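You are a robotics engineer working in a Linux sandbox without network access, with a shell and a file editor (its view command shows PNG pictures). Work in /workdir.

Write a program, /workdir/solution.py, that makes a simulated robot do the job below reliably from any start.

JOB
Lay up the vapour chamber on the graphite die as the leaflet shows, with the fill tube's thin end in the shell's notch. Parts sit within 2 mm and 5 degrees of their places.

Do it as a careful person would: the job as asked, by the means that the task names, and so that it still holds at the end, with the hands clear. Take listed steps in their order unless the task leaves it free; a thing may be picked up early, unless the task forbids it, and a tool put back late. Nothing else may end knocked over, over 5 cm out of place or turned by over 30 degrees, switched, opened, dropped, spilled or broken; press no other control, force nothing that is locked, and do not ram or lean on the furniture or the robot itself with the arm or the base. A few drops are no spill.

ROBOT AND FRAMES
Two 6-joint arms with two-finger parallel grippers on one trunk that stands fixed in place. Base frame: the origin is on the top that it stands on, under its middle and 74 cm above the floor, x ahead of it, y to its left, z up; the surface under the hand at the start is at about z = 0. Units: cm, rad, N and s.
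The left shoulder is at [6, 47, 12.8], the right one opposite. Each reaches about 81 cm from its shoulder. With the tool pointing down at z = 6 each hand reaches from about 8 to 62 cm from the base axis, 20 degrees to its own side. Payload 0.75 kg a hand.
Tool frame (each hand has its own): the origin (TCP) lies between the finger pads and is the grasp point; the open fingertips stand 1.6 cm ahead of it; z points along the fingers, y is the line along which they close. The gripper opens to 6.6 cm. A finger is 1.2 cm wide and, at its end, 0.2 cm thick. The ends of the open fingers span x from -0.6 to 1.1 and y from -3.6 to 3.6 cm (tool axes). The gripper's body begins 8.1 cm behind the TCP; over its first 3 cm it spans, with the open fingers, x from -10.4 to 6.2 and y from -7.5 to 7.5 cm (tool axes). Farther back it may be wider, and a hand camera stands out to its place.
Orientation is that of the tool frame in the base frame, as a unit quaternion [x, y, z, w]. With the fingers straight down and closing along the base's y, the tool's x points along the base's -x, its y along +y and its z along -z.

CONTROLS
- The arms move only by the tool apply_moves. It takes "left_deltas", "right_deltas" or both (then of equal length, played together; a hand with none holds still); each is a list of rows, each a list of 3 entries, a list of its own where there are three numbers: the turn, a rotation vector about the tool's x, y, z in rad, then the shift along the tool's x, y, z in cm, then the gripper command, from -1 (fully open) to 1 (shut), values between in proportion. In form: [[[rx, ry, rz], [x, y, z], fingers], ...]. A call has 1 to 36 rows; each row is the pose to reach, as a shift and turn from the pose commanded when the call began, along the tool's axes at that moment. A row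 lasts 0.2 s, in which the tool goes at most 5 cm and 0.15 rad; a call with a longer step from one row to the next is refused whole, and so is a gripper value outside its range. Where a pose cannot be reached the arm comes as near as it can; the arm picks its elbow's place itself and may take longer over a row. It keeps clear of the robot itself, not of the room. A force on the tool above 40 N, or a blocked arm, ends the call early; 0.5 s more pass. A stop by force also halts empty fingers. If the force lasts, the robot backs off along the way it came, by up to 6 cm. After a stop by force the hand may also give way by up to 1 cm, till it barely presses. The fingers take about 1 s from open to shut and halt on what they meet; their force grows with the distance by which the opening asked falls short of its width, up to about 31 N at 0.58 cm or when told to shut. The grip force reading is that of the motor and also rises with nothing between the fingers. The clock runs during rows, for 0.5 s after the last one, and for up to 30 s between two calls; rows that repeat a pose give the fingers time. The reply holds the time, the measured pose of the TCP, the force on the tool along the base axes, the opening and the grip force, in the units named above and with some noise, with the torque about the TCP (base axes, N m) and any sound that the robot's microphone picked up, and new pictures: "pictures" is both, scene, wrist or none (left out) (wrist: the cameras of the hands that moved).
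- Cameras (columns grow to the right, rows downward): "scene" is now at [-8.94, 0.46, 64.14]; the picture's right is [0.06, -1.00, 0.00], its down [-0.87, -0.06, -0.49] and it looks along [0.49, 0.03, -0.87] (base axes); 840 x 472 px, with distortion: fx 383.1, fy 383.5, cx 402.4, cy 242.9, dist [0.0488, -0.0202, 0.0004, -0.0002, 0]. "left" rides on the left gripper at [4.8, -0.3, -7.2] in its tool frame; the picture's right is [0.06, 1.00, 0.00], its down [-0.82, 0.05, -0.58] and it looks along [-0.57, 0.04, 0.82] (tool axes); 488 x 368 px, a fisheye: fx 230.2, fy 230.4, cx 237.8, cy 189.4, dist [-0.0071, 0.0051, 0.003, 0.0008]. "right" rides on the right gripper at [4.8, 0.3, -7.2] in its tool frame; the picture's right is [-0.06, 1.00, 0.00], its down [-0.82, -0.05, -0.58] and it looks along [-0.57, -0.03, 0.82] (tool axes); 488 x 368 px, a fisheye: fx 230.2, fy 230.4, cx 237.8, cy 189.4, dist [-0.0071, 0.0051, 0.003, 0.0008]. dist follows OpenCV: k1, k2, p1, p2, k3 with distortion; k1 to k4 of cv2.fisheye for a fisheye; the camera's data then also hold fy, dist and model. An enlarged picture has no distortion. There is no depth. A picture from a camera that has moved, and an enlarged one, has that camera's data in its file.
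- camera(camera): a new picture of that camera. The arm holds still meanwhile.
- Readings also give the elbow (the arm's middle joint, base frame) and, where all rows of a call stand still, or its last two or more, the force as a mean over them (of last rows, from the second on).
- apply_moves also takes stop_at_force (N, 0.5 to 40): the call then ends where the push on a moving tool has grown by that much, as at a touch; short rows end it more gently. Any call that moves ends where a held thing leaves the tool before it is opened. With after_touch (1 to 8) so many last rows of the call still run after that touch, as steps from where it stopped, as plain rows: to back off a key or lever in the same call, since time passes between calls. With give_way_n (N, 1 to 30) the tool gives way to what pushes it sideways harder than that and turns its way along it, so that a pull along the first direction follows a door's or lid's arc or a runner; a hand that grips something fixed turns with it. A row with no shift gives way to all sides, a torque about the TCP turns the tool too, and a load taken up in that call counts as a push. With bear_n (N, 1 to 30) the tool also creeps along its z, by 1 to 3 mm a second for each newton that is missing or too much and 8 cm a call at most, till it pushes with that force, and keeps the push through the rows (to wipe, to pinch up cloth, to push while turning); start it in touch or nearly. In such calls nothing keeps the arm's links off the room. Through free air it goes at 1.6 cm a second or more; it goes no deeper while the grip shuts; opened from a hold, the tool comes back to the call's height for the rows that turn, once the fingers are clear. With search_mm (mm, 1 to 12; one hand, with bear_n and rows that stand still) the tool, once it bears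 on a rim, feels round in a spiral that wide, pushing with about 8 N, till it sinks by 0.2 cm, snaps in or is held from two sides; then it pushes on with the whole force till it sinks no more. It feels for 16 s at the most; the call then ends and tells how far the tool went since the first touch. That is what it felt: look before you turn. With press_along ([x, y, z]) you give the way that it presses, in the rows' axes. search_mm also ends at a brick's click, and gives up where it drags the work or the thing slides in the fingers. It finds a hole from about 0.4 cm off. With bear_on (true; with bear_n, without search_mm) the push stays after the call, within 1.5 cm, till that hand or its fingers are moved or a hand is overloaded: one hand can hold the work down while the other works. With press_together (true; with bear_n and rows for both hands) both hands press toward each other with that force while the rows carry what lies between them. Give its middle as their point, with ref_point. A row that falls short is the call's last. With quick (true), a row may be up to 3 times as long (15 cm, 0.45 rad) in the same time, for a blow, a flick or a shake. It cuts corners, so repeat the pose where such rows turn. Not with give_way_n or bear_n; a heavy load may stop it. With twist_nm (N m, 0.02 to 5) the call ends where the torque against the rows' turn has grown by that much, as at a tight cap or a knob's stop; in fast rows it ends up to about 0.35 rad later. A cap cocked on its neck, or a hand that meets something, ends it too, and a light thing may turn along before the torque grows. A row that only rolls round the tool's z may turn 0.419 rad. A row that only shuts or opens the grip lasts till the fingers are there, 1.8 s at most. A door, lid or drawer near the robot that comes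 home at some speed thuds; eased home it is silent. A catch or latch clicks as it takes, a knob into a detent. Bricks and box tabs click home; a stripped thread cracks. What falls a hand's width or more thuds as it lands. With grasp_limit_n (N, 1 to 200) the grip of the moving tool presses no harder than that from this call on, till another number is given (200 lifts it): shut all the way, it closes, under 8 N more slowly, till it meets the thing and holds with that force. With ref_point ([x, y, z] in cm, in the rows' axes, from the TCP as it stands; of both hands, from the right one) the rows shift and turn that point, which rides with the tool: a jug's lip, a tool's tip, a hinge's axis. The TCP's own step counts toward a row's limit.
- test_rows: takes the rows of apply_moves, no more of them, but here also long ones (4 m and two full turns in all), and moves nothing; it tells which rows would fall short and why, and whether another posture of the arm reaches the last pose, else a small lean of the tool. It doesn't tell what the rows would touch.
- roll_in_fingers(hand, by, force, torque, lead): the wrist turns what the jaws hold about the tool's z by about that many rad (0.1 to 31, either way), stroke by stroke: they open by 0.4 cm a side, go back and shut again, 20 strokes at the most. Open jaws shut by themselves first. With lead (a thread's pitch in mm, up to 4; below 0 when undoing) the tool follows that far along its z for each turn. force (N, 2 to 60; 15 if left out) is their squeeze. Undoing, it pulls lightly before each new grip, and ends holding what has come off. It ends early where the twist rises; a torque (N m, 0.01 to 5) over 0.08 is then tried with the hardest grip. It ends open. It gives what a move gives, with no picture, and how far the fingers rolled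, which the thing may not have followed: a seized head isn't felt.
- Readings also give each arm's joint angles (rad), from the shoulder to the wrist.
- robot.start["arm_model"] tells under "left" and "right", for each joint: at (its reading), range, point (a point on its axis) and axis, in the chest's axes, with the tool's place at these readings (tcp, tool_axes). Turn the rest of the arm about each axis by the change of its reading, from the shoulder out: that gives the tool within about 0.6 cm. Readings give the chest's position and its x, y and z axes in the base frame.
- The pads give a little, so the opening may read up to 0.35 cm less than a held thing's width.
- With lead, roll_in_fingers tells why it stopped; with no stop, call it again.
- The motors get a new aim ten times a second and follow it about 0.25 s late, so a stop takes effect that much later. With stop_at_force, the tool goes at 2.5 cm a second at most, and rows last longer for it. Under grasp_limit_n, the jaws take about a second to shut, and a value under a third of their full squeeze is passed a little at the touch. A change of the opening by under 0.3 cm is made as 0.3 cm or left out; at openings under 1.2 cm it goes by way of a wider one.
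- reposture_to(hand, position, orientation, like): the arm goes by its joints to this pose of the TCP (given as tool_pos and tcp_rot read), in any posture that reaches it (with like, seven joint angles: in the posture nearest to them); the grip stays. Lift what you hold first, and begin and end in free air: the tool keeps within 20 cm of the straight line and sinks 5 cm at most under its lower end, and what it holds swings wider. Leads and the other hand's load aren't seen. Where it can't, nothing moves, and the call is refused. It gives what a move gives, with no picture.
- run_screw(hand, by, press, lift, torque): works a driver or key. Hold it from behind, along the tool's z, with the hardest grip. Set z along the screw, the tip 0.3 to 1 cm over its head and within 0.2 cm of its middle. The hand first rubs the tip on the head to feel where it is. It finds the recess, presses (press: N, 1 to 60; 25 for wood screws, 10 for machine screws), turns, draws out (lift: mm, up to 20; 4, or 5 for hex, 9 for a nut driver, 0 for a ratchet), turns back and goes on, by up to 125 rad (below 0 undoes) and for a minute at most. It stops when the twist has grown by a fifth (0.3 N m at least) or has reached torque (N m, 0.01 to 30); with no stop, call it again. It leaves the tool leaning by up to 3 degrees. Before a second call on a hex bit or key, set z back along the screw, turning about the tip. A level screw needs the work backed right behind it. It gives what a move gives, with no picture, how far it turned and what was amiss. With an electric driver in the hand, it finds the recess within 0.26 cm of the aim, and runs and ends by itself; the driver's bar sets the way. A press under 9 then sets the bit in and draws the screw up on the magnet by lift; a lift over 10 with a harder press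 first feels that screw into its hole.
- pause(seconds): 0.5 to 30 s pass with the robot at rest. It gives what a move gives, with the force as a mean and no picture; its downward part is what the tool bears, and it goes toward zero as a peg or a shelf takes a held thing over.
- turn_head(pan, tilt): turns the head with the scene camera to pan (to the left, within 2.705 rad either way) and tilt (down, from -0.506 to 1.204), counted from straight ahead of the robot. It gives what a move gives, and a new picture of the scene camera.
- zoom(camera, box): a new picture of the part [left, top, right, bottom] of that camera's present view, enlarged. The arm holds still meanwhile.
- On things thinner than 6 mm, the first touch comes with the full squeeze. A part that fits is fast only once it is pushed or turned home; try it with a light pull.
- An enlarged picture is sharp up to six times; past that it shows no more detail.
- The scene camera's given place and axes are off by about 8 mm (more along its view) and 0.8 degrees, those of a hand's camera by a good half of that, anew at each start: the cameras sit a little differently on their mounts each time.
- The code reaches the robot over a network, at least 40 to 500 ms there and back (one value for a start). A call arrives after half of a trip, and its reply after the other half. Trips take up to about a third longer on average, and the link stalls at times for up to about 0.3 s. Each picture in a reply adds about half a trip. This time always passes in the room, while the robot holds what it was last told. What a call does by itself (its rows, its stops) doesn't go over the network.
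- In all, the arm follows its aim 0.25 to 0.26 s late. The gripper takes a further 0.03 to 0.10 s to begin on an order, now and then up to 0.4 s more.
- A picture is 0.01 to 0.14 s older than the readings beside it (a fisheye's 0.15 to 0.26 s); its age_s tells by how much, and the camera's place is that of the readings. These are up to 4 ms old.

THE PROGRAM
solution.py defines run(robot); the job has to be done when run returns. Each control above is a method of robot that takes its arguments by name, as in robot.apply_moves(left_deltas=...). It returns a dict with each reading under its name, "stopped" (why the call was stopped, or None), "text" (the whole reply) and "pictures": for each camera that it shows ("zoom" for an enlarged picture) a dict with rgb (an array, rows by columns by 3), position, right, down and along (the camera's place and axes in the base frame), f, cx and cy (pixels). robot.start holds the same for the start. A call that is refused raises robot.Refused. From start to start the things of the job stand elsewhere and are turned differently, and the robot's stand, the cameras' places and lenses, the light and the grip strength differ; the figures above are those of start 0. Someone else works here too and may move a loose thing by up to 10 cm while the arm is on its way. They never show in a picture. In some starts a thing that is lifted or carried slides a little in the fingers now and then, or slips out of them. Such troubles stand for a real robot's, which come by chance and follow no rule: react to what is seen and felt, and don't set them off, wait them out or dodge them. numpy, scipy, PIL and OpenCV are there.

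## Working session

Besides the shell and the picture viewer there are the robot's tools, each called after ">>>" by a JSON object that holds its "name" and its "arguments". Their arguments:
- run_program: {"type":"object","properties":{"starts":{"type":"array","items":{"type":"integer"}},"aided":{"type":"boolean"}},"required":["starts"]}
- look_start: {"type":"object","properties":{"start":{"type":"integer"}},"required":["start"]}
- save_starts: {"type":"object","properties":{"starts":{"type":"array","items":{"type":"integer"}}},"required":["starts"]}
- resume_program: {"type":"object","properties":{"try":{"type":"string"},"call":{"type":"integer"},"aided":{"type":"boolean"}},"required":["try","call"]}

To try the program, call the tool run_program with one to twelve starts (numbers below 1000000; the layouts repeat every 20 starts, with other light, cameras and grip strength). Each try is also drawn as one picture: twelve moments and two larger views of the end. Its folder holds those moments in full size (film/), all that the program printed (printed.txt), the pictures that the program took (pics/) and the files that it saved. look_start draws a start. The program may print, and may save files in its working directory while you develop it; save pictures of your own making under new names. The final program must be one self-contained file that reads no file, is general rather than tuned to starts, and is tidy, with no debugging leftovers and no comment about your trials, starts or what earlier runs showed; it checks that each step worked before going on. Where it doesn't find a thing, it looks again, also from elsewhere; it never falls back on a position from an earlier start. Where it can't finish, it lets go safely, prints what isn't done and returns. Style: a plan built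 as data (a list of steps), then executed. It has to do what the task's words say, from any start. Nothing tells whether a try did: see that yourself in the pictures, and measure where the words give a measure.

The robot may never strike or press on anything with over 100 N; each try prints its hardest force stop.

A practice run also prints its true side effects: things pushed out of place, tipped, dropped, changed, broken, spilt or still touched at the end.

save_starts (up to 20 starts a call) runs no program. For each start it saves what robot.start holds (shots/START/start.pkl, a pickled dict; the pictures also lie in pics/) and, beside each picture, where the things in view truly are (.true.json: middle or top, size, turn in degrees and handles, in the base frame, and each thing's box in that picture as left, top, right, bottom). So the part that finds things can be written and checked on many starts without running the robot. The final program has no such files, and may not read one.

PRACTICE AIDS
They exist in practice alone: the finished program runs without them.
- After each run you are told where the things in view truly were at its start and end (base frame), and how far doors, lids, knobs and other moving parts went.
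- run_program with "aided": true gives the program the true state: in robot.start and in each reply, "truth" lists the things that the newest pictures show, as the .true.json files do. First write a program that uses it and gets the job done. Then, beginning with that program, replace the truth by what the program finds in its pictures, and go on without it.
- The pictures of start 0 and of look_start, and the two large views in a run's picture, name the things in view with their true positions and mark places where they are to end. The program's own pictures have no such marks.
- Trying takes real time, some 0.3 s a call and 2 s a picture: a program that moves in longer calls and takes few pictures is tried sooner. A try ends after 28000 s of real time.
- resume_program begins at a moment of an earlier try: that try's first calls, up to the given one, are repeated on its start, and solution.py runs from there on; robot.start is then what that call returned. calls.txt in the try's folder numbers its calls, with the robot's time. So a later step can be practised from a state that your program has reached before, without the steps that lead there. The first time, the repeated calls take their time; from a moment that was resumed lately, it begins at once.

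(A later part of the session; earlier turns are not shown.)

```bash
cd /workdir/dev; cat p7_*.py p8_*.py
```

```text
# ---------------------------------------------------------------- the bench

BOARDS = ["ribbed board", "pegged board"]
PARTS = ["shell", "sheet", "wick", "block", "weight", "ring", "ring", "ring", "tube"]
INVENTORY = ["die"] + BOARDS + PARTS
SCENE_DOUBT = spread(0.8, 1.2, 0.015, 0.01)
TILTS = np.vstack([np.zeros(3)] + [tilt * Shape.spokes(UP, count)
                                   for tilt, count in ((0.2, 4), (0.4, 8), (0.62, 4))])
LIKELY, CERTAIN = 0.08, 0.25        # evidence for a thing


class Thing(Body):
    """A thing on the bench. A fixed one has its final place; a stray one may lie anyhow."""

    def __init__(self, name, frame, stray=False):
        super().__init__(name, KINDS[name].shape, frame)
        self.kind, self.fixed, self.stray = KINDS[name], name == "die", stray

    @property
    def doubt(self):
        return spread(0.2, 0.14, 0.03, 0.02) if self.stray else spread(0.15, 0.01, 0.001, 0.015)

    @property
    def summit(self):
        return self.extent()[:, 2].max()

    def distances(self, points):
        return self.shape.distances(apply(inverse(self.frame), points))

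    def section(self, height):
        """Points spread over the footprint, at this height in the thing's own frame."""
        rim = outline(self.kind)[0]
        points = np.vstack([rim * share for share in (1, 0.6, 0.3)])
        return apply(self.frame, np.c_[points, [height] * len(points)])

    def extent(self):
        return apply(self.frame, self.shape.corners())

    def area(self, margin=0.0):
        corners = self.extent()[:, :2]
        return np.c_[corners.min(axis=0) - margin, corners.max(axis=0) + margin]


class Bench:
    """What is known of the things on the bench, and the cameras' ways of finding it out."""

    def __init__(self, robot):
        self.robot = robot
        self.hands = [Hand(robot, side) for side in ("left", "right")]
        self.things, self.close_ups, self.touched = [], [], False
        self.lost_at = {name: [] for name in INVENTORY}
        picture = robot.start["pictures"]["scene"]
        self.stated = View.stated_frame(picture)
        self.eye = Body("scene", frame=self.stated)
        self.colour, self.ground = bench_colour(View(picture, self.eye)), None

    def named(self, name):
        return [thing for thing in self.things if thing.name == name]

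    def missing(self, name):
        return len(self.named(name)) < INVENTORY.count(name)

    def lose(self, thing):
        self.things.remove(thing)
        spot = thing.position[:2]
        earlier = [other for other in self.lost_at[thing.name] if norm(other - spot) > 4]
        self.lost_at[thing.name] = [spot] + earlier[:3]

    def solids(self):
        return self.things + [hand.jaws for hand in self.hands]

    def picture(self, camera):
        self.close_ups = []
        return View(self.robot.camera(camera=camera.name)["pictures"][camera.name], camera)

    def close_up(self, whole, points, margin=6):
        """An enlarged part of a whole picture that holds these points."""
        size = np.array([whole.width, whole.height])
        pixels = whole.pixels(points).clip(0, size)
        middle = (pixels.min(axis=0) + pixels.max(axis=0)) / 2
        half = np.maximum(middle - pixels.min(axis=0) + margin, size / 14)
        for view in self.close_ups:
            if (view.focal[0] > 0.3 * whole.focal[0] * (size / half).min()
                    and view.inside(view.pixels(points), 15).all()):
                return view
        middle = middle.clip(size / 14, size * 13 / 14)
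        box = np.r_[(middle - half).clip(0), np.minimum(middle + half, size)]
        reply = self.robot.zoom(camera=whole.camera.name, box=box.round(1).tolist())
        self.close_ups.append(View(reply["pictures"]["zoom"], whole.camera))
        return self.close_ups[-1]

    def is_vacant(self, name, spot):
        """Whether a part of this name may lie here, for all that is known."""
        rivals = [thing for thing in self.things
                  if thing.name == name or (thing.name in PARTS and not thing.fixed)]
        return (all(norm(thing.position[:2] - spot[:2]) > thing.kind.width / 2 for thing in rivals)
                and not self.ground.clutter([spot]))

    def guesses(self, view, name, height, area=BENCH_AREA, cell=0.2):
        """For each of the likeliest free places in this view, the ways the thing may lie there."""
        kind, stray = KINDS[name], self.touched and name in PARTS
        found = [(score, frame)
                 for score, frame in candidates(view, kind, height, self.colour, area, cell, 12)
                 if name not in PARTS or self.is_vacant(name, frame[:3, 3])]
        yaws = (0, np.pi) if kind.period > np.pi else (0,)
        return [[Thing(name, frame @ flat(0, 0, 0, yaw) @ inverse(pose(kind.middle)), stray)
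                 for yaw in yaws] for score, frame in found[:4] if score > 0.7 * found[0][0]]

    def clearances(self, points, but):
        """How near each point comes to the bench and the things on it; below zero if it enters."""
        others = [thing.distances(points) for thing in self.things if thing is not but]
        return np.min([points[:, 2]] + others, axis=0)

    def headroom(self, thing):
        return self.clearances(thing.section(thing.shape.corners()[:, 2].min()), thing).min()

    def surface(self, thing, ray, depth):
        """Moves a thing back along the line of sight till it lies no deeper than this in others."""
        while self.headroom(thing) < -depth:
            thing.frame = pose(-0.15 * ray) @ thing.frame

    def refit(self, view, thing, doubt):
        """Fits a thing of known height, whatever its seeming distance; returns the evidence."""
        height, ray = thing.position[2], unit(thing.position - view.camera.position)
        fit([view], thing, self.solids(), doubt + spread_along(0.5 * ray))
        score = evidence(view, thing, self.solids())
        thing.frame = pose(ray * (height - thing.position[2]) / ray[2]) @ thing.frame
        return score

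    def pallor(self, view, thing):
        """From 0 to 1, how much a copper part's face lacks both its colour and a glare."""
        colours = view.sample(view.pixels(thing.section(thing.kind.top))[None], view.rgb)[0]
        share = np.maximum(colour_maps(colours, self.colour)["copper"], colours[:, 0] > 248).mean()
        return max(0.0, 1 - 4 * share) if thing.kind.colour == "copper" else 0.0

    def settle(self, view, thing):
        """Fits a guess to a picture and returns the evidence for it. A stray one may lie aslant."""
        if not thing.stray:
            return self.refit(view, thing, spread(0.3, 0.01, 0.001, 0.03))
        ray = unit(thing.position - view.camera.position)
        lowest = flat(*(thing.position - ray * thing.position[2] / ray[2]), yaw_of(thing.frame))
        doubt = (spread(0.3, 0.1, 0.09, 0.07) + spread_along(0.84 * ray)
                 + spread_along(0.05 * thing.kind.size[0] * lowest[:3, 0]))
        fits = []
        for seed in [thing.frame] + [lowest @ pose(rotation=turn(tilt)) for tilt in TILTS]:
            thing.frame = seed
            self.surface(thing, ray, 0.1)
            fit([view], thing, [hand.jaws for hand in self.hands], doubt)
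            self.surface(thing, ray, 0.3)
            fits.append((evidence(view, thing, self.solids()) - 0.05 * tilt_of(thing.frame),
                         thing.frame))
        score, thing.frame = max(fits, key=BY_SCORE)
        # A picture tells little of a small part's distance, but it has to rest on something.
        for _ in range(8 if thing.kind.width < 2 else 0):
            thing.frame = pose(ray * self.headroom(thing).clip(-0.15, 0.15)) @ thing.frame
        return score - 0.15 * self.pallor(view, thing)

    def find(self, name, whole, places):
        """Looks for one more thing of this name in these places: pairs of area and height."""
        fits = []
        for area, height in places:
            view, cell = whole, np.clip(np.ptp(area, axis=1).max() / 250, 0.06, 0.2)
            if area is not BENCH_AREA:
                view = self.close_up(whole, [(x, y, height) for x, y in product(*area)])
            fits += [(self.settle(self.close_up(whole, things[0].extent()), thing), thing)
                     for things in self.guesses(view, name, height, area, cell) for thing in things]
            score, thing = max(fits, key=BY_SCORE, default=(0, None))
            if score > CERTAIN:
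                break
        if score > LIKELY:
            self.things.append(thing)

    def places(self, whole, name):
        """Where the scene camera is to look for a thing: first where something has changed."""
        kind, die, places = KINDS[name], self.named("die")[0].area(1), []
        changes = self.ground.changes(whole) if self.lost_at[name] and name in PARTS else []
        for area in sorted(changes, key=lambda a: norm(a.mean(axis=1) - self.lost_at[name][0])):
            on_die = (area[:, 0] < die[:, 1]).all() and (die[:, 0] < area[:, 1]).all()
            places += [(self.ground.raised(area, height + kind.top), height)
                       for height in ((1.5, 5.0) if on_die else (0.8,))]
        if kind.width < 2:
            places += [(board.area(), kind.rest) for board in self.named("pegged board")]
        return places + [(BENCH_AREA, kind.rest)]

    def level_scene(self, views, reaches):
        """Fits the scene camera's height and tilt together with all things' places."""
        priors = {thing: (thing.frame, spread(2, 0.005, 0.0005, 0.05)) for thing in self.things}
        priors[self.eye] = (self.stated, SCENE_DOUBT)
        refine(traces_of(views, self.things, self.things), priors, reaches)

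    def confirm(self, whole, thing):
        """Fits a known thing to a close-up, and forgets it if it is no longer there."""
        before, view = thing.frame, self.close_up(whole, thing.extent())
        if self.refit(view, thing, thing.doubt) < (LIKELY if thing.stray else 0):
            thing.frame = before
            self.lose(thing)

    def find_fixtures(self, whole):
        """Finds the die and the boards, and by them where the scene camera truly is."""
        for name in ["die"] + BOARDS:
            ways = self.guesses(whole, name, 0)[0]
            self.things.append(max(ways, key=partial(self.settle, whole)))
        self.level_scene([whole], (4, 3, 3, 2, 2))
        for thing in list(self.things):
            self.confirm(whole, thing)
        self.level_scene(self.close_ups, (4, 3, 2, 2))

    def survey(self):
        """With the scene camera: checks the known places, and looks for whatever is missing."""
        whole = self.picture(self.eye)
        for thing in [thing for thing in self.things if not thing.fixed]:
            self.confirm(whole, thing)
        if not self.touched:
            self.things = []
            self.find_fixtures(whole)
            self.ground = Ground(whole, self.colour, self.things)
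        for name in BOARDS + PARTS:
            if self.missing(name) and not self.missing("die"):
                self.find(name, whole, self.places(whole, name))
        if not self.touched:
            self.ground = Ground(whole, self.colour, self.things)

    def calibrate(self, hand):
        """Measures where the fingertips are in the hand's camera, unless that is known."""
        if not hand.calibrated:
            jaws, self.close_ups = hand.jaws, []
            tips = apply(jaws.frame, finger_points(hand.opening, [0, 1]))
            hand.calibrated = SEEN < fit([self.close_up(hand.lens, tips, 12)], jaws, [],
                                         spread(0.4, 0.4, 0.008, 0.008), (5, 3, 2, 1.5))
            if hand.calibrated:
                hand.to_tips = inverse(hand.camera.frame) @ jaws.frame
            hand.put_camera(hand.camera.frame)

    def glance(self, hand, points):
        """A picture from the hand at rest, a close-up of the points, and the expected camera."""
        hand.read(self.robot.pause(seconds=0.6))
        whole, prior = self.picture(hand.camera), hand.arm.expect(hand.joints)
        hand.put_camera(prior[0])
        return whole, self.close_up(whole, points), prior

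    def traces(self, hand, views, marks):
        hand.put_camera(hand.camera.frame)
        return traces_of(views, marks, self.solids())

    def look_at_die(self, hand, points):
        """Finds where the hand truly is by the die and what is on it; returns a close-up."""
        whole, close, prior = self.glance(hand, points)
        camera, both, fits = hand.camera, [whole, close], []
        traces = partial(self.traces, hand, marks=[thing for thing in self.things if thing.fixed])
        if hand.held:
            self.check_hold(hand, [close])
        for views in ([whole], both):
            camera.frame = prior[0]
            search(traces(views), camera, 2 * prior[1])
            refine(traces(views), {camera: prior})
            search(traces(both), camera, spread(0.05, 0.05, 0.003, 0.003))
            final = traces(both)
            doubt = refine(final, {camera: prior})
            fits.append((agreement(final), camera.frame, doubt))
        score, frame, doubt = max(fits, key=BY_SCORE)
        hand.put_camera(frame if score > 0.8 * SEEN else prior[0])
        if score <= 0.8 * SEEN:
            raise Interrupted("the die is not where it was")
        hand.arm.learn(hand.joints, frame, doubt)
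        return close

    def look_at_part(self, hand, part):
        """Finds where the hand and a loose part truly are, helped by what lies near it."""
        whole, close, prior = self.glance(hand, part.extent())
        camera, likely = hand.camera, True
        marks = [thing for thing in self.things if thing.distances([part.position]) < 12]
        priors = {camera: prior}
        priors.update({mark: (mark.frame, mark.doubt) for mark in marks if not mark.fixed})
        search(self.traces(hand, [whole], marks), camera, 2 * prior[1])
        refine(self.traces(hand, [whole], marks), priors)
        if part.stray and norm(part.position - hand.jaws.position) > 6:
            hand.put_camera(camera.frame)
            likely = self.settle(close, part) > LIKELY / 2
            priors[part] = (part.frame, part.doubt)
        else:
            search(self.traces(hand, [close], [part]), part, part.doubt + spread(0, 0.12, 0.008, 0))
        final = self.traces(hand, [whole, close], marks)
        doubt = refine(final, priors)[:6, :6]
        seen = likely and agreement([trace for trace in final if trace.body is part]) > SEEN
        for mark in priors.keys() - ({camera, part} if seen else set()):
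            mark.frame = priors[mark][0]
        hand.put_camera(camera.frame)
        if not seen:
            raise Interrupted(f"the {part.name} is not where it was")
        hand.arm.learn(hand.joints, camera.frame, doubt)
        return close

    def lies_reversed(self, view, part):
        """Whether the picture shows the part's ends the other way round than supposed."""
        others, merit = [thing for thing in self.solids() if thing is not part], 0
        for sign, yaw in ((-1, 0), (1, np.pi)):
            for trace in matched(view, [Thing(part.name, part.frame @ flat(0, 0, 0, yaw))], others):
                telling = np.abs(np.abs(trace.points[:, 0]) - part.kind.mark_x) < 0.45
                merit += sign * (trace.support() - SEEN)[telling].sum()
        return merit > 3

    def check_hold(self, hand, views):
        """Measures how the part lies in the fingers."""
        part, axes, fits = hand.held, np.kron(np.eye(2), hand.jaws.frame[:3, :3]), []
        for slip in (1, 4, 10):
            hand.put_camera(hand.camera.frame)
            doubt = np.diag(np.square([0.1 * slip, 0.05, 0.1 * slip, 0.015, 0.03 * slip, 0.01]))
            score = fit(views, part, self.solids(), axes @ doubt @ axes.T)
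            fits.append((score - 0.01 * slip, part.frame))
            if score > 1.5 * SEEN:
                break
        score, part.frame = max(fits, key=BY_SCORE)
        if score < SEEN:
            raise Interrupted(f"the {part.name} does not lie in the fingers as it should")
        hand.hold = inverse(hand.jaws.frame) @ part.frame


# ---------------------------------------------------------------- choosing a grasp

LEANS = (0, 0.2, -0.2, 0.4, -0.4, 0.55, -0.55)
GRIPPER_BODY = np.array([(x, y, -10) for x in np.linspace(-10.7, 6.2, 5)
                         for y in np.linspace(-7.5, 7.5, 5)])


@dataclass
class Grasp:
    """A way to move a part: the hand, its fingertips in the part's frame, and both ends' turns."""
    cost: float
    hand: Hand
    tips: np.ndarray
    at_pick: np.ndarray
    at_seat: np.ndarray


def likenesses(name):
    """The turns that leave a part looking the same."""
    if name == "tube":
        return [pose(rotation=turn([0, roll, 0])) for roll in (0, 0.25, -0.25, 0.45, -0.45)]
    return [flat(0, 0, 0, yaw) for yaw in np.arange(0, 6.2, KINDS[name].period or np.pi / 8)]


def grips(part, lean):
    """Fingertip poses in a part's frame: closing across it, leaning about the closing line."""
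    kind = part.kind
    across = np.pi / 2 if kind.size[1] > kind.size[0] else 0
    slides = (0, -0.12, 0.12) if part.stray and kind.period else (0,)
    return [flat(*(kind.grip + UP * 0.25 * abs(lean)), across + yaw)
            @ pose((slide * max(kind.size), 0, 0), tool_down(0) @ turn([0, lean, 0]))
            for slide in slides for yaw in ((0, np.pi) if kind.period > np.pi else (0,))]


def openings(part):
    """How wide the fingers are before they take a part, and after they let go of it."""
    return np.minimum(FULL_OPENING, part.kind.width + np.array([1.0 if part.stray else 1.5, 1.0]))


def room(bench, part, tips, opening):
    """How near the fingers come to other things, a little above what the part lies on."""
    points = apply(lifted(tips, 0.3), finger_points(opening, np.arange(0, 5, 0.3)))
    return bench.clearances(points, part).min()


def site_cost(bench, hand, part, tips, opening):
    """How awkward it is to have the fingertips there, and to come and go from above."""
    clutter = bench.ground.clutter(apply(tips, GRIPPER_BODY))
    low = hand.solve(tips) if clutter < 0.4 else None
    high = None if low is None else hand.solve(lifted(tips, TRAVEL_HEIGHT - tips[2, 3]), low)
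    if high is None or not hand.arm.allows(high, 0.25) or not hand.arm.allows(low, 0.25):
        return np.inf
    return (3 * np.arccos(-tips[2, 2].clip(-1, 1)) + 3 * max(0, 0.7 - high[2]) + 0.05 * abs(low[5])
            + 10 * max(0, 0.3 - room(bench, part, tips, opening)) + 4 * clutter)


def release_height(step, kind, tips):
    """How far above its seat a part is let go, when the fingertips hold it there."""
    return max(0.0, step.floor - apply(tips, finger_points(kind.width, [0]))[:, 2].min())


def choose_grasp(bench, step, part, seat, failures):
    """The easiest grasp with which one hand can both take the part and set it on its seat.

    After failures the costs are scattered, so that another grasp gets its turn.
    """
    best, scatter = None, partial(np.random.default_rng(failures).uniform, 0, 0.3 * failures)
    for lean, hand in product(LEANS, bench.hands):
        if best and best.cost < 6 * abs(lean):
            break
        for tips in grips(part, lean):
            sites = part.frame, lifted(seat, release_height(step, part.kind, tips))
            rate = partial(site_cost, bench, hand, part)
            ends = [min(((rate(frame @ same @ tips, opening) + scatter(), same)
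                         for same in likenesses(part.name)), key=BY_SCORE)
                    for frame, opening in zip(sites, openings(part))]
            cost = ends[0][0] + ends[1][0] + 0.6 * norm(tips[:2, 3] - part.kind.grip[:2])
            if cost < (best.cost if best else np.inf):
                best = Grasp(cost, hand, tips, ends[0][1], ends[1][1])
    if best is None:
        raise Interrupted(f"no hand reaches both the {part.name} and its place")
    return best


def choose_drag(bench, hand, part):
    """Where shut fingertips can press on a hemmed-in part, and the shift that frees it best."""
    kind, (rim, normals, _) = part.kind, outline(part.kind)
    top = TUBE_R if part.name == "tube" else kind.top
    face = apply(part.frame, np.c_[rim - 0.15 * normals, [top + 0.15] * len(rim)])
    around = apply(part.frame, np.c_[rim + normals, [top + 0.8] * len(rim)])

    def crowding(shift):
        path = np.vstack([face + shift * share for share in (0.25, 0.5, 0.75, 1)])
        return (-30 * (bench.clearances(path, part) - 0.2).clip(None, 0).mean()
                - bench.clearances(around + shift, part).clip(None, 1).mean()
                + bench.ground.clutter(around + shift))

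    shift = min(3 * Shape.spokes(UP, 16), key=crowding)
    spots = apply(part.frame, 0.3 * Shape.spokes(UP, 4) * (*kind.size, 0) + top * UP)

    def cost(tips):
        return (site_cost(bench, hand, part, tips, 0)
                - 0.1 * unit(tips[:3, 3] - part.position) @ shift
                - 10 * min(0, room(bench, part, pose(shift) @ tips, 0)))

    ways = product(spots, np.arange(8) * np.pi / 4, (0, 0.3, -0.3, 0.55, -0.55))
    tips = min((pose(spot, tool_down(yaw) @ turn([0, lean, 0])) for spot, yaw, lean in ways),
               key=cost)
    if cost(tips) > 8:
        raise Interrupted(f"the {part.name} lies where the fingers cannot get at it")
    return inverse(part.frame) @ tips, shift
```

```bash
cd /workdir/dev; cat p9_*.py; cat ev.sh
```

```text
# ---------------------------------------------------------------- the job

@dataclass
class Step:
    """Sets one part on its seat, given in the frame of the thing that takes it."""
    title: str
    part: str
    on: str
    seat: tuple
    entry: float            # above the seat: where the part meets its pins, posts or forks
    floor: float = -9.0     # above the seat: how low the fingertips may go
    guided: bool = True     # whether those centre it from all sides


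PLAN = [
    Step("shell on the die's pins", "shell", "die", (0, 0, BED_TOP), PIN_TOP - BED_TOP),
    Step("wick over the posts", "wick", "shell", (0, 0, FLOOR), POST_TOP - FLOOR,
         floor=RIM - FLOOR + 0.25),
    *[Step(f"ring on post {number}", "ring", "shell", (x, 0, FLOOR + WICK_H),
           POST_TOP - FLOOR - WICK_H, floor=0.1) for number, x in enumerate(POSTS, 1)],
    Step("fill tube in the forks and the notch", "tube", "die", (NOTCH_X, TUBE_Y, TUBE_Z), 0.7,
         guided=False),
    Step("closing sheet on the pins", "sheet", "die", (0, 0, BED_TOP + RIM),
         PIN_TOP - BED_TOP - RIM, floor=0.15),
    Step("pressure block on the pins", "block", "die", (0, 0, BED_TOP + RIM + SHEET_H),
         PIN_TOP - BED_TOP - RIM - SHEET_H),
    Step("ring weight on the block's peg", "weight", "block", (0, 0, BLOCK_H), PEG_TOP - BLOCK_H),
]
ATTEMPTS = 12
LOOKOUTS = list(product((12, 32), (-33, -11, 11, 33)))


class Job:
    """Carries out the steps of the plan, and begins a step anew when it goes wrong."""

    def __init__(self, robot):
        self.bench = Bench(robot)
        self.troubles = (Interrupted, robot.Refused, np.linalg.LinAlgError)
        self.grasp = self.taken_from = self.drift = None
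        self.fumbles = 0

    def clear_hands(self, but=None):
        for hand in self.bench.hands:
            if hand is not but:
                hand.park()

    def survey(self):
        self.clear_hands()
        for hand in self.bench.hands:
            self.bench.calibrate(hand)
        self.bench.survey()

    def scan(self, name, x, y):
        """Looks for a part from above this spot, with the camera of a hand."""
        bench = self.bench
        choices = [(hand, pose((x, y, TRAVEL_HEIGHT), tool_down(yaw)))
                   for hand in bench.hands for yaw in np.arange(4) * np.pi / 2]
        costs = [site_cost(bench, hand, None, tips, FULL_OPENING)
                 + 20 * bench.ground.clutter(apply(tips, GRIPPER_BODY)) for hand, tips in choices]
        if min(costs) > 3:
            return
        hand, tips = choices[int(np.argmin(costs))]
        self.clear_hands(but=hand)
        hand.rise(TRAVEL_HEIGHT)
        hand.set_fingers(FULL_OPENING)
        hand.go(hand.reach(tips))
        with suppress(Interrupted):
            bench.look_at_die(hand, [(x, y, 0)])
        area = np.array([[x], [y]]) + [-11, 11]
        bench.find(name, bench.picture(hand.camera),
                   [(area, height) for height in (0.0, RACK_TOP, BED_TOP + RIM)])

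    def locate(self, name, distrust):
        """A part of this name that is still to be used; a stray one comes first."""
        bench = self.bench
        for part in bench.named(name):
            if distrust and part.stray and not part.fixed:
                bench.lose(part)
        for spot in bench.lost_at[name] + LOOKOUTS:
            if bench.missing(name):
                self.scan(name, *spot)
        found = [part for part in bench.named(name) if not part.fixed]
        if not found:
            raise Interrupted(f"the {name} is nowhere to be seen")
        return max(found, key=lambda part: part.stray)

    @staticmethod
    def steer(hand, goal, across, upright):
        """Strokes the fingertips to goal until they come to rest within this slack."""
        short = []
        for count in range(16):
            hand.stroke(goal, gain=max(0.25, 0.7 / (1 + count / 2)))
            miss = gap(goal, hand.jaws.frame)
            excess = max(np.hypot(norm(miss[:2]), 4 * miss[5]) / across, abs(miss[2]) / upright,
                         norm(miss[3:5]) / 0.03)
            if excess < 1 + max(0, count - 4) / 8:
                return
            short = short[-3:] + [-miss[2]]
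            stuck = len(short) == 4 and min(short) > max(0.2, np.ptp(short))
            if stuck or (short[-1] > 0.3 and hand.push > 20):
                break
        raise Interrupted(f"the {hand.side} hand does not come to rest where it should")

    def sight(self, hand, part):
        """Looks at a part that is about to be taken, and at which way round it lies."""
        view = self.bench.look_at_part(hand, part)
        if part.kind.period > np.pi and self.bench.lies_reversed(view, part):
            part.frame = part.frame @ flat(0, 0, 0, np.pi)
            raise Interrupted(f"the {part.name} lies the other way round")

    def approach(self, part, height):
        """Brings the open fingers to this height over the part, and looks at it."""
        hand, goal = self.grasp.hand, part.frame @ self.grasp.tips
        hand.set_fingers(openings(part)[0])
        hand.go(hand.reach(lifted(goal, height - goal[2, 3])))
        self.bench.calibrate(hand)
        self.sight(hand, part)

    def drag(self, part):
        """Draws a hemmed-in part into the open, under the shut fingertips."""
        hand = self.grasp.hand
        self.grasp.tips, shift = choose_drag(self.bench, hand, part)
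        self.approach(part, TRAVEL_HEIGHT)
        self.approach(part, part.summit + 3)
        hand.grip(0, grasp_limit_n=part.kind.squeeze)
        goal = part.frame @ self.grasp.tips
        self.steer(hand, lifted(goal, 0.7), 0.15, 0.2)
        hand.go(*[hand.reach(pose(offset) @ goal, hand.joints)
                  for offset in (-0.7 * UP, shift - 0.7 * UP, shift + 1.5 * UP)], pace=0.4)
        part.frame = pose(shift) @ part.frame
        self.bench.lose(part)
        raise Interrupted(f"the {part.name} had to be drawn into the open first")

    def pick(self, part):
        """Takes a part. Where it lies flat on something, the fingertips feel for that first."""
        tips, hand, kind = self.grasp.tips, self.grasp.hand, part.kind
        depth = kind.top - kind.grip[2]
        self.approach(part, min(part.summit + 3, TRAVEL_HEIGHT))
        self.steer(hand, lifted(part.frame @ tips, depth + 0.7), 0.25, 0.25)
        self.sight(hand, part)
        goal = part.frame @ tips
        if self.bench.clearances(apply(goal, finger_points(hand.opening, [0])), part).min() > 0.4:
            self.steer(hand, goal, 0.15, 0.15 if part.stray else 0.1)
        else:
            self.steer(hand, lifted(goal, depth + 0.5), 0.12, 0.2)
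            hand.go(hand.reach(lifted(goal, -0.55), hand.joints), pace=0.5)
            hand.set_fingers(kind.width + 0.4)
            hand.play([hand.aim] * 4)
        self.taken_from = part.frame
        hand.grip(0, grasp_limit_n=kind.squeeze)
        if not hand.has(kind):
            raise Interrupted(f"the fingers missed the {part.name}")
        offset = gap(inverse(hand.jaws.frame) @ part.frame, inverse(tips))
        hand.held, hand.hold = part, nudge(inverse(tips), offset * [1, 0, 1, 1, 1, 0])
        hand.arm.load = kind.mass

    def watch(self, seat):
        """Looks at the held part; returns the step from its seat to where it is."""
        hand = self.grasp.hand
        corners = hand.held.shape.corners()
        self.bench.look_at_die(hand, np.vstack([hand.held.extent(), apply(seat, corners)]))
        return gap(hand.held.frame, seat)

    def over(self, seat, height):
        """Where the fingertips are when they hold the part this high over its seat."""
        return lifted(seat, height) @ inverse(self.grasp.hand.hold)

    def carry(self, step, seat):
        """Brings the held part over its seat, by way of a place where it does not hide the die."""
        hand = self.grasp.hand
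        top = max(thing.summit for thing in self.bench.things if thing is not hand.held)
        goal = self.over(seat, top + 2.5 - seat[2, 3])
        side = min((1.25 * k * hand.held.kind.width * goal[:3, 1] for k in SIDES),
                   key=lambda side: norm(goal[:3, 3] + side))
        back = 0.2 * max(hand.held.kind.size) * np.cross(goal[:3, 1], -UP)
        asides = [pose(offset * (1, 1, 0)) @ goal for offset in (side + back, side, -side)]
        hand.rise(goal[2, 3])
        hand.go(hand.reach(min(asides, key=lambda frame: hand.solve(frame) is None)))
        self.watch(seat)
        hand.go(*[hand.reach(self.over(seat, height), hand.joints)
                  for height in (top + 2.5 - seat[2, 3], step.entry + 1.8)])
        self.steer(hand, self.over(seat, step.entry + 1.1), 0.2, 0.25)
        self.watch(seat)
        self.drift = np.zeros(6)

    def lower(self, step, seat):
        """Lines the held part up and lowers it, looking after each move; tells if it is down."""
        hand, kind = self.grasp.hand, self.grasp.hand.held.kind
        release = release_height(step, kind, inverse(hand.hold))
        hover, stalls = max(step.entry + 0.25, release), 0

        def aside(miss):
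            return np.hypot(norm(miss[:2]), miss[5] * max(kind.size) / 2 if kind.period else 0)

        if hand.held.position[2] < seat[2, 3] + step.entry:
            hand.rise(self.over(seat, hover + 0.5)[2, 3])
        self.steer(hand, nudge(self.over(seat, hover), -self.drift), 0.07, 0.12)
        miss = self.watch(seat)
        if max(aside(miss + self.drift), 2 * norm(miss[3:5])) > 0.12:
            return False
        for count in range(12):
            threaded, left = miss[2] < step.entry - 0.28, miss[2] - release
            if left < 0.2 + 0.25 * stalls * threaded:
                return aside(miss) < (0.25 if threaded and step.guided else 0.12)
            if aside(miss) > 0.3 or stalls > 3:
                return False
            before, wanted = miss, min(left + 0.05, 1.3 if threaded and not stalls else 0.9)
            if stalls or (count and aside(miss) > 0.12):
                hand.wiggle(np.r_[-miss[:2], -wanted])
            else:
                hand.shift(-wanted, pace=0.6)
            miss = self.watch(seat)
            stalls = stalls + 1 if before[2] - miss[2] < 0.3 * wanted else 0
            if count == 0 and release < step.entry:
                self.drift[:2] = 0.6 * (miss - before)[:2]
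        return False

    def place(self, step, seat):
        for tries in range(9):
            if tries % 3 == 0:
                self.carry(step, seat)
            if self.lower(step, seat):
                return
        raise Interrupted(f"the {step.part} does not go down onto its seat")

    @staticmethod
    def let_go(hand):
        width, hand.held, hand.arm.load = hand.opening, None, 0.0
        hand.grip(min(FULL_OPENING, width + 1.1))
        hand.rise(max(hand.jaws.position[2] + 2.5, PIN_TOP + 1))
        hand.grip(FULL_OPENING)

    def is_seated(self, step, part, seat):
        """Looks whether the part lies on its seat; if so, it counts as fixed from now on."""
        bench, hand, before = self.bench, self.grasp.hand, part.frame
        part.frame = seat
        view, fits = bench.look_at_die(hand, part.extent()), []
        for doubt in (spread(0.08, 0.002, 0.0005, 0.015), spread(0.1, 0.25, 0.04, 0.02)):
            part.frame = seat
            fit([view], part, bench.solids(), doubt)
            fits.append((evidence(view, part, bench.solids(), credit=1), gap(part.frame, seat)))
        (level, miss), (free, slant) = fits
        lift = slant[2] + norm(slant[3:5]) * max(part.kind.size) / 2
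        part.fixed = bool(level > LIKELY and norm(miss[:2]) < (0.19 if step.guided else 0.15)
                          and (lift < 0.25 or free < level + 0.08))
        part.frame = nudge(seat, miss) if part.fixed else before
        return part.fixed

    def attempt(self, step, failures):
        bench = self.bench
        if bench.missing("die"):
            raise Interrupted("the die is nowhere to be seen")
        seat = bench.named(step.on)[0].frame @ pose(step.seat)
        if not (self.grasp and self.grasp.hand.held):
            part = self.locate(step.part, distrust=failures % 4 == 3)
            bench.touched = True
            for _ in range(2 if part.stray else 1):
                self.grasp = choose_grasp(bench, step, part, seat, failures)
                part.frame = part.frame @ self.grasp.at_pick
                self.clear_hands(but=self.grasp.hand)
                self.grasp.hand.rise(TRAVEL_HEIGHT)
                self.approach(part, TRAVEL_HEIGHT)
            if norm(part.position - seat[:3, 3]) < 0.5 and self.is_seated(step, part, seat):
                return
            hemmed_in = room(bench, part, part.frame @ self.grasp.tips, openings(part)[0]) < 0.1
            if part.stray and self.fumbles >= (0 if hemmed_in else 2):
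                self.fumbles = -1
                self.drag(part)
            self.fumbles += 1
            self.pick(part)
            self.fumbles = 0
        part, seat = self.grasp.hand.held, seat @ self.grasp.at_seat
        self.place(step, seat)
        part.stray = True
        self.let_go(self.grasp.hand)
        if not self.is_seated(step, part, seat):
            self.bench.lose(part)
            raise Interrupted(f"the {part.name} is not on its seat")

    def put_back(self, hand):
        """Sets the held part down where it was taken."""
        part = hand.held
        try:
            hand.rise(TRAVEL_HEIGHT)
            for height in (TRAVEL_HEIGHT - self.taken_from[2, 3], 1.5):
                hand.go(hand.reach(self.over(self.taken_from, height)))
            self.steer(hand, self.over(self.taken_from, 0.15), 0.15, 0.3)
        finally:
            self.bench.lose(part)
            self.let_go(hand)

    def recover(self, keep_hold):
        """Frees the hands after a trouble and, unless one still has its part, surveys anew."""
        for hand in (hand for hand in self.bench.hands if not hand.parked):
            hand.arm.doubt, hand.droop = Arm.UNTRIED, np.zeros(6)
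            hand.play([hand.aim] * 4)
            if hand.held and not hand.has(hand.held.kind):
                self.bench.lose(hand.held)
                hand.held, hand.arm.load = None, 0.0
            if not hand.held and hand.fingers == 1:
                self.let_go(hand)
            hand.rise(TRAVEL_HEIGHT)
            hand.repose(hand.joints)
            if hand.held and not keep_hold:
                self.put_back(hand)
        if not any(hand.held for hand in self.bench.hands):
            self.survey()

    def do(self, step):
        """Tells whether the step got done."""
        for failures in range(ATTEMPTS):
            try:
                self.attempt(step, failures)
                return True
            except self.troubles as trouble:
                print(f"{step.title}: {trouble}")
            for _ in range(3):
                with suppress(*self.troubles):
                    self.recover(keep_hold=failures % 3 < 2)
                    break
        return False


def run(robot):
    job = Job(robot)
    left = list(PLAN)
    with suppress(*job.troubles):
        job.survey()
    while left and job.do(left[0]):
        left.pop(0)
    with suppress(*job.troubles):
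        job.clear_hands()
    print("Not done: " + "; ".join(step.title for step in left) if left else "The lay-up is done.")
#!/bin/bash
# short event list of runs
for d in /workdir/runs/$1*; do echo "== $(basename $d)"; grep -E "STRAY$|TRUTH|lower False|VERIFY|RECOVER|REFUSED|^[a-z].*: |real |Not done|Traceback|Error|SCAN|DRAG|FORCED|wiggle|TEXT" $(ls $d/trace.txt 2>/dev/null || echo $d/printed.txt) | grep -v "  thing" | grep -vE "${X:-zzzz}" | cut -c1-${W:-170}; done
```

```bash
cd /workdir/dev; X="wiggle" W=190 ./ev.sh 024_start33; ls ../runs/024_start33; cat dbg.py
```

```text
== 024_start33
[77 95] VERIFY shell True | 0.44 [ 0.2 -0.5 -0. ] mm [-0.  0.  0.] deg | 0.45 [ 0.2 -0.4 -0.3] mm [-0.1  0.2  0. ] deg
[115 141] VERIFY wick True | 0.21 [-0.7 -0.2 -0. ] mm [ 0.   0.  -0.1] deg | 0.24 [-0.5 -0.2 -0.8] mm [-0.7  0.  -0.2] deg
[169 219] VERIFY ring True | 0.20 [0.3 0.4 0. ] mm [ 0.  0. -0.] deg | 0.28 [0.1 0.6 1. ] mm [ 0.2 -0.3 -0. ] deg
[212 275] VERIFY ring True | 0.24 [0.4 0.4 0. ] mm [-0.  0. -0.] deg | 0.27 [0.4 0.2 0.7] mm [-0.1  0.  -0. ] deg
[256 329] VERIFY ring True | 0.21 [-0.3 -0.3  0. ] mm [ 0. -0. -0.] deg | 0.25 [-0.4 -0.4  0.6] mm [ 0.3 -0.1 -0. ] deg
[299 382] VERIFY tube True | 0.37 [-0.1 -0.3 -0. ] mm [-0.   0.   0.2] deg | 0.40 [ 0.2 -0.3 -0.8] mm [-0.  -1.1  0.2] deg
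[353 452] VERIFY sheet True | 1.02 [ 0.4 -0.1  0. ] mm [-0.  -0.   0.1] deg | 1.05 [ 0.4 -0.2  0.3] mm [ 0.1 -0.   0.1] deg
pressure block on the pins: stopped in row 7 (right hand): the held thing left the tool; the commanded pose is now the measured one
[373 482] RECOVER {'keep_hold': True}
[388 496] PICK block right cost 0.37 tips [0.  0.  0.6] [ 0.  0. -1.] at [ 32.62 -22.48   0.34] tilt 1 STRAY
[392 513] PICK block right cost 0.36 tips [0.  0.  0.6] [ 0.  0. -1.] at [ 32.66 -22.53   0.3 ] tilt 0 STRAY
pressure block on the pins: the block is not where it was
[400 528] RECOVER {'keep_hold': True}
[411 538] PICK block right cost 1.01 tips [0.  0.  0.6] [ 0.  0. -1.] at [ 39.48 -20.51   0.27] tilt 1 STRAY
[416 559] PICK block right cost 2.09 tips [0.   0.   0.65] [ 0.2   0.   -0.98] at [ 39.3  -19.98   0.49] tilt 6 STRAY
pressure block on the pins: the right hand does not come to rest where it should
[432 581] RECOVER {'keep_hold': False}
[444 592] SCAN block 39.43348148409042 -20.50714999783264
[454 604] PICK block right cost 2.33 tips [0.   0.   0.65] [ 0.2   0.   -0.98] at [ 40.62 -17.35   4.08] tilt 9 STRAY
[458 628] PICK block right cost 1.55 tips [0.  0.  0.6] [ 0.  0. -1.] at [ 39.51 -20.47  -0.12] tilt 1 STRAY
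[462 636] DRAG block [ 39.59 -20.41   0.  ]
[462 636] DRAG plan [ 38.21 -20.32   1.6 ] z [ 0.  0. -1.] y [-0. -1.  0.] shift [-2.12  2.12  0.  ] room 1.9031418242684655
[462 636] PICK block right cost 1.55 tips [0.   1.38 1.6 ] [-0.01  0.   -1.  ] at [ 39.59 -20.41   0.  ] tilt 1 STRAY
pressure block on the pins: the block had to be drawn into the open first
[476 678] RECOVER {'keep_hold': True}
[491 696] PICK block right cost 1.56 tips [0.  0.  0.6] [ 0.  0. -1.] at [ 38.69 -19.14   0.3 ] tilt 1 STRAY
[495 709] PICK block right cost 1.56 tips [0.  0.  0.6] [ 0.  0. -1.] at [ 38.87 -19.09   0.24] tilt 1 STRAY
[551 785] VERIFY block True | 0.57 [-0.1  0.3  0. ] mm [-0.  -0.   0.3] deg | 0.60 [ 0.   0.4 -0.3] mm [-0.4 -0.8  0.3] deg
[608 872] VERIFY weight True | 0.50 [ 0.6  1.2 -0. ] mm [ 0. -0.  0.] deg | 0.49 [ 0.6  1.2 -0.1] mm [ 0.  -0.2  0. ] deg
[611 880] real 1755 s
calls.txt
film.png
printed.txt
solution.py
trace.txt


import pickle,time,traceback
np.set_printoptions(precision=2,suppress=True,linewidth=190)
REC=[];CLOCK=[0];NCALL=[0];LOOKS=[];SURVEYS=[]
class Tap:
    def __init__(s,r): s._r=r;s.start=r.start;s.Refused=r.Refused;REC.append(('start',{},r.start))
    def __getattr__(s,n):
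        f=getattr(s._r,n)
        def g(**k):
            try: o=f(**k)
            except s.Refused as e: say('REFUSED',n,e);raise
            REC.append((n,k,o));NCALL[0]+=1
            if 'clock' in o: CLOCK[0]=o['clock']
            if o.get('stopped'): say('STOPPED',o['stopped'])
            ex=[l for l in o.get('text','').split('\n') if l.strip() and not l.startswith(('left_','right_','clock','chest','head','stopped')) and 'joints allow' not in l and 'stops so far' not in l and n not in('zoom','camera','pause')]
            if ex: say('TEXT',n,ex)
            return o
        return g
import builtins;TRACE=[]
def say(*a): TRACE.append(' '.join(map(str,('[%d %.0f]'%(NCALL[0],CLOCK[0]),*a))))
def print(*a): TRACE.append(' '.join(map(str,a)));builtins.print(*a)
def md(g): return '%s mm %s deg'%((g[:3]*10).round(1),np.degrees(g[3:]).round(1))
def wrapm(cls,name,static=False):
    def deco(w):
        f=getattr(cls,name);g=lambda *a,**k:w(f,*a,**k);setattr(cls,name,staticmethod(g) if static else g)
    return deco
def snap(b): return [(t.name,t.frame.copy(),t.fixed) for t in b.things]
@wrapm(Bench,'calibrate')
def _(f,b,h):
    t=h.to_tips;c=h.calibrated;f(b,h)
    if not c: say('calib',h.side,h.calibrated,'cam from tips',inverse(h.to_tips)[:3,3],md(gap(h.to_tips,t)))
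@wrapm(Bench,'survey')
def _(f,b,*a,**k):
    n0=NCALL[0];before=snap(b);r=f(b,*a,**k);SURVEYS.append(dict(call=n0,end=NCALL[0],before=before,things=snap(b),eye=b.eye.frame))
    for t in b.things: say('  thing',t.name,t.position,round(np.degrees(yaw_of(t.frame)),1),'tilt %.0f'%np.degrees(tilt_of(t.frame)),'STRAY'*bool(t.stray),'fixed'*bool(t.fixed))
    return r
@wrapm(Bench,'settle')
def _(f,b,v,t):
    s=f(b,v,t);say('   fit',t.name,t.position,'yaw %.0f tilt %.0f'%(np.degrees(yaw_of(t.frame)),np.degrees(tilt_of(t.frame))),round(s,3));return s
def _look(f,b,h,*a,**k):
    e=h.tips(h.joints);hold=h.hold;t0=time.time();n0=NCALL[0];before=snap(b);V=None
    try:
        V=f(b,h,*a,**k);return V
    finally:
        txt=''
        if V:
            for t in b.things:
                tr=traces_of([V],[t],b.solids()) if norm(t.position-h.jaws.position)<22 else []
                for x in tr: x.match(2)
                if tr and len(tr[0].points)>25: txt+=' %s:%.2f'%(t.name[:4],agreement(tr))
        LOOKS.append(dict(call=n0,end=NCALL[0],side=h.side,before=before,things=snap(b),camera=h.camera.frame,expected=e@inverse(h.to_tips),jaws=h.jaws.frame,opening=h.opening,held=b.things.index(h.held) if h.held in b.things else None,joints=h.joints))
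        say('look',h.side[0],h.jaws.position,'innov',md(gap(h.jaws.frame,e)),txt,('hold '+str(h.hold[:3,3])+' d '+md(gap(h.hold,hold))+(' MISS '+md(gap(h.held.frame,SEAT[0])) if SEAT else '')) if h.held else '','%.1fs'%(time.time()-t0))
SEAT=[]
wrapm(Bench,'look_at_die')(_look);wrapm(Bench,'look_at_part')(_look)
@wrapm(Hand,'stroke')
def _(f,h,frame,*a,**k):
    f(h,frame,*a,**k);say('   stroke',md(gap(h.jaws.frame,frame)))
@wrapm(Hand,'shift')
def _(f,h,d,*a,**k):
    j=h.jaws.frame;f(h,d,*a,**k);say('   shift %.2f'%d,md(gap(h.jaws.frame,j)),'F',REC[-1][2][h.side+'_wrist_force'])
@wrapm(Hand,'wiggle')
def _(f,h,d,*a,**k):
    j=h.jaws.frame;f(h,d,*a,**k);say('   wiggle',d,md(gap(h.jaws.frame,j)),'F',REC[-1][2][h.side+'_wrist_force'])
@wrapm(Hand,'grip')
def _(f,h,o,**k):
    j=h.jaws.frame;f(h,o,**k);say('   grip %.1f'%o,'->',h.opening,REC[-1][2][h.side+'_gripper_force'],md(gap(h.jaws.frame,j)))
@wrapm(Job,'approach')
def _(f,j,p,h):
    g=j.grasp
    if h==TRAVEL_HEIGHT: say('PICK',p.name,g.hand.side,'cost %.2f'%g.cost,'tips',g.tips[:3,3],g.tips[:3,2],'at',p.position,'tilt %.0f'%np.degrees(tilt_of(p.frame)),'STRAY'*bool(p.stray))
    return f(j,p,h)
@wrapm(Job,'drag')
def _(f,j,p):
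    say('DRAG',p.name,p.position);return f(j,p)
_cd=choose_drag
def choose_drag(b,h,p):
    t,s=_cd(b,h,p);w=p.frame@t;say('DRAG plan',w[:3,3],'z',w[:3,2],'y',w[:3,1],'shift',s,'room',room(b,p,w,0));return t,s
@wrapm(Job,'pick')
def _(f,j,p):
    say('   room %.2f'%room(j.bench,p,p.frame@j.grasp.tips,openings(p)[0]));return f(j,p)
@wrapm(Job,'lower')
def _(f,j,s,seat):
    r=f(j,s,seat);say('  lower',r);return r
@wrapm(Job,'carry')
def _(f,j,s,seat):
    SEAT[:]=[seat];say('PLACE',s.title,seat[:3,3]);return f(j,s,seat)
@wrapm(Job,'scan')
def _(f,j,*a):
    say('SCAN',*a);return f(j,*a)
@wrapm(Job,'recover')
def _(f,j,**k):
    say('RECOVER',k)
    try: return f(j,**k)
    except Exception as e: say('recover failed',repr(e));raise
@wrapm(Job,'let_go',True)
def _(f,h):
    say('LET GO',h.held and h.held.position);return f(h)
_ev=evidence;EV=[]
def evidence(v,b,o,**k):
    e=_ev(v,b,o,**k);EV.append((e,b.frame));return e
@wrapm(Bench,'lies_reversed')
def _(f,b,v,p):
    m=[]
    for yaw in (0,np.pi):
        for t in matched(v,[Thing(p.name,p.frame@flat(0,0,0,yaw))],[x for x in b.solids() if x is not p]):
            m.append((t.support()-SEEN)[np.abs(np.abs(t.points[:,0])-p.kind.mark_x)<0.45].sum())
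    say('      way round own, twin',np.array(m));return f(b,v,p)
@wrapm(Job,'is_seated')
def _(f,j,st,p,seat):
    r=f(j,st,p,seat);say('VERIFY',p.name,r,*['| %.2f %s'%(e[0],md(gap(e[1],seat))) for e in EV[-2:]]);return r
_run=run
def run(robot):
    t0=time.time()
    try: _run(Tap(robot))
    except Exception: print(traceback.format_exc())
    finally:
        say('real %.0f s'%(time.time()-t0));open('trace.txt','w').write('\n'.join(TRACE)+'\n');pickle.dump((REC,LOOKS,SURVEYS),open('rec.pkl','wb'))
FULL={'shell':'milled shell','wick':'holed wick','ring':'sintered ring','tube':'fill tube','sheet':'closing sheet','block':'pressure block','weight':'ring weight'}
CUR=[None]
def truth(name):
    for n,k,o in REC[::-1][:30]:
        t=o.get('truth')
        t=t.get('things') if isinstance(t,dict) else t
        r=[(x['centre'],x['yaw'],x['tilt']) for x in t or [] if x['name']==FULL[name]]
        if r: return r
@wrapm(Job,'attempt')
def _(f,j,s,n):
    CUR[0]=s.part
    if n and truth(s.part): say('TRUTH',s.part,truth(s.part))
    return f(j,s,n)
_cand=candidates
def candidates(v,k,h,b,a,c,m=5):
    r=_cand(v,k,h,b,a,c,m)
    if CUR[0]: say('   cand h %.1f'%h,np.array(a).ravel().round(),*['%.2f@%s'%(s,f[:2,3].round(1)) for s,f in r[:4]])
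    return r
```

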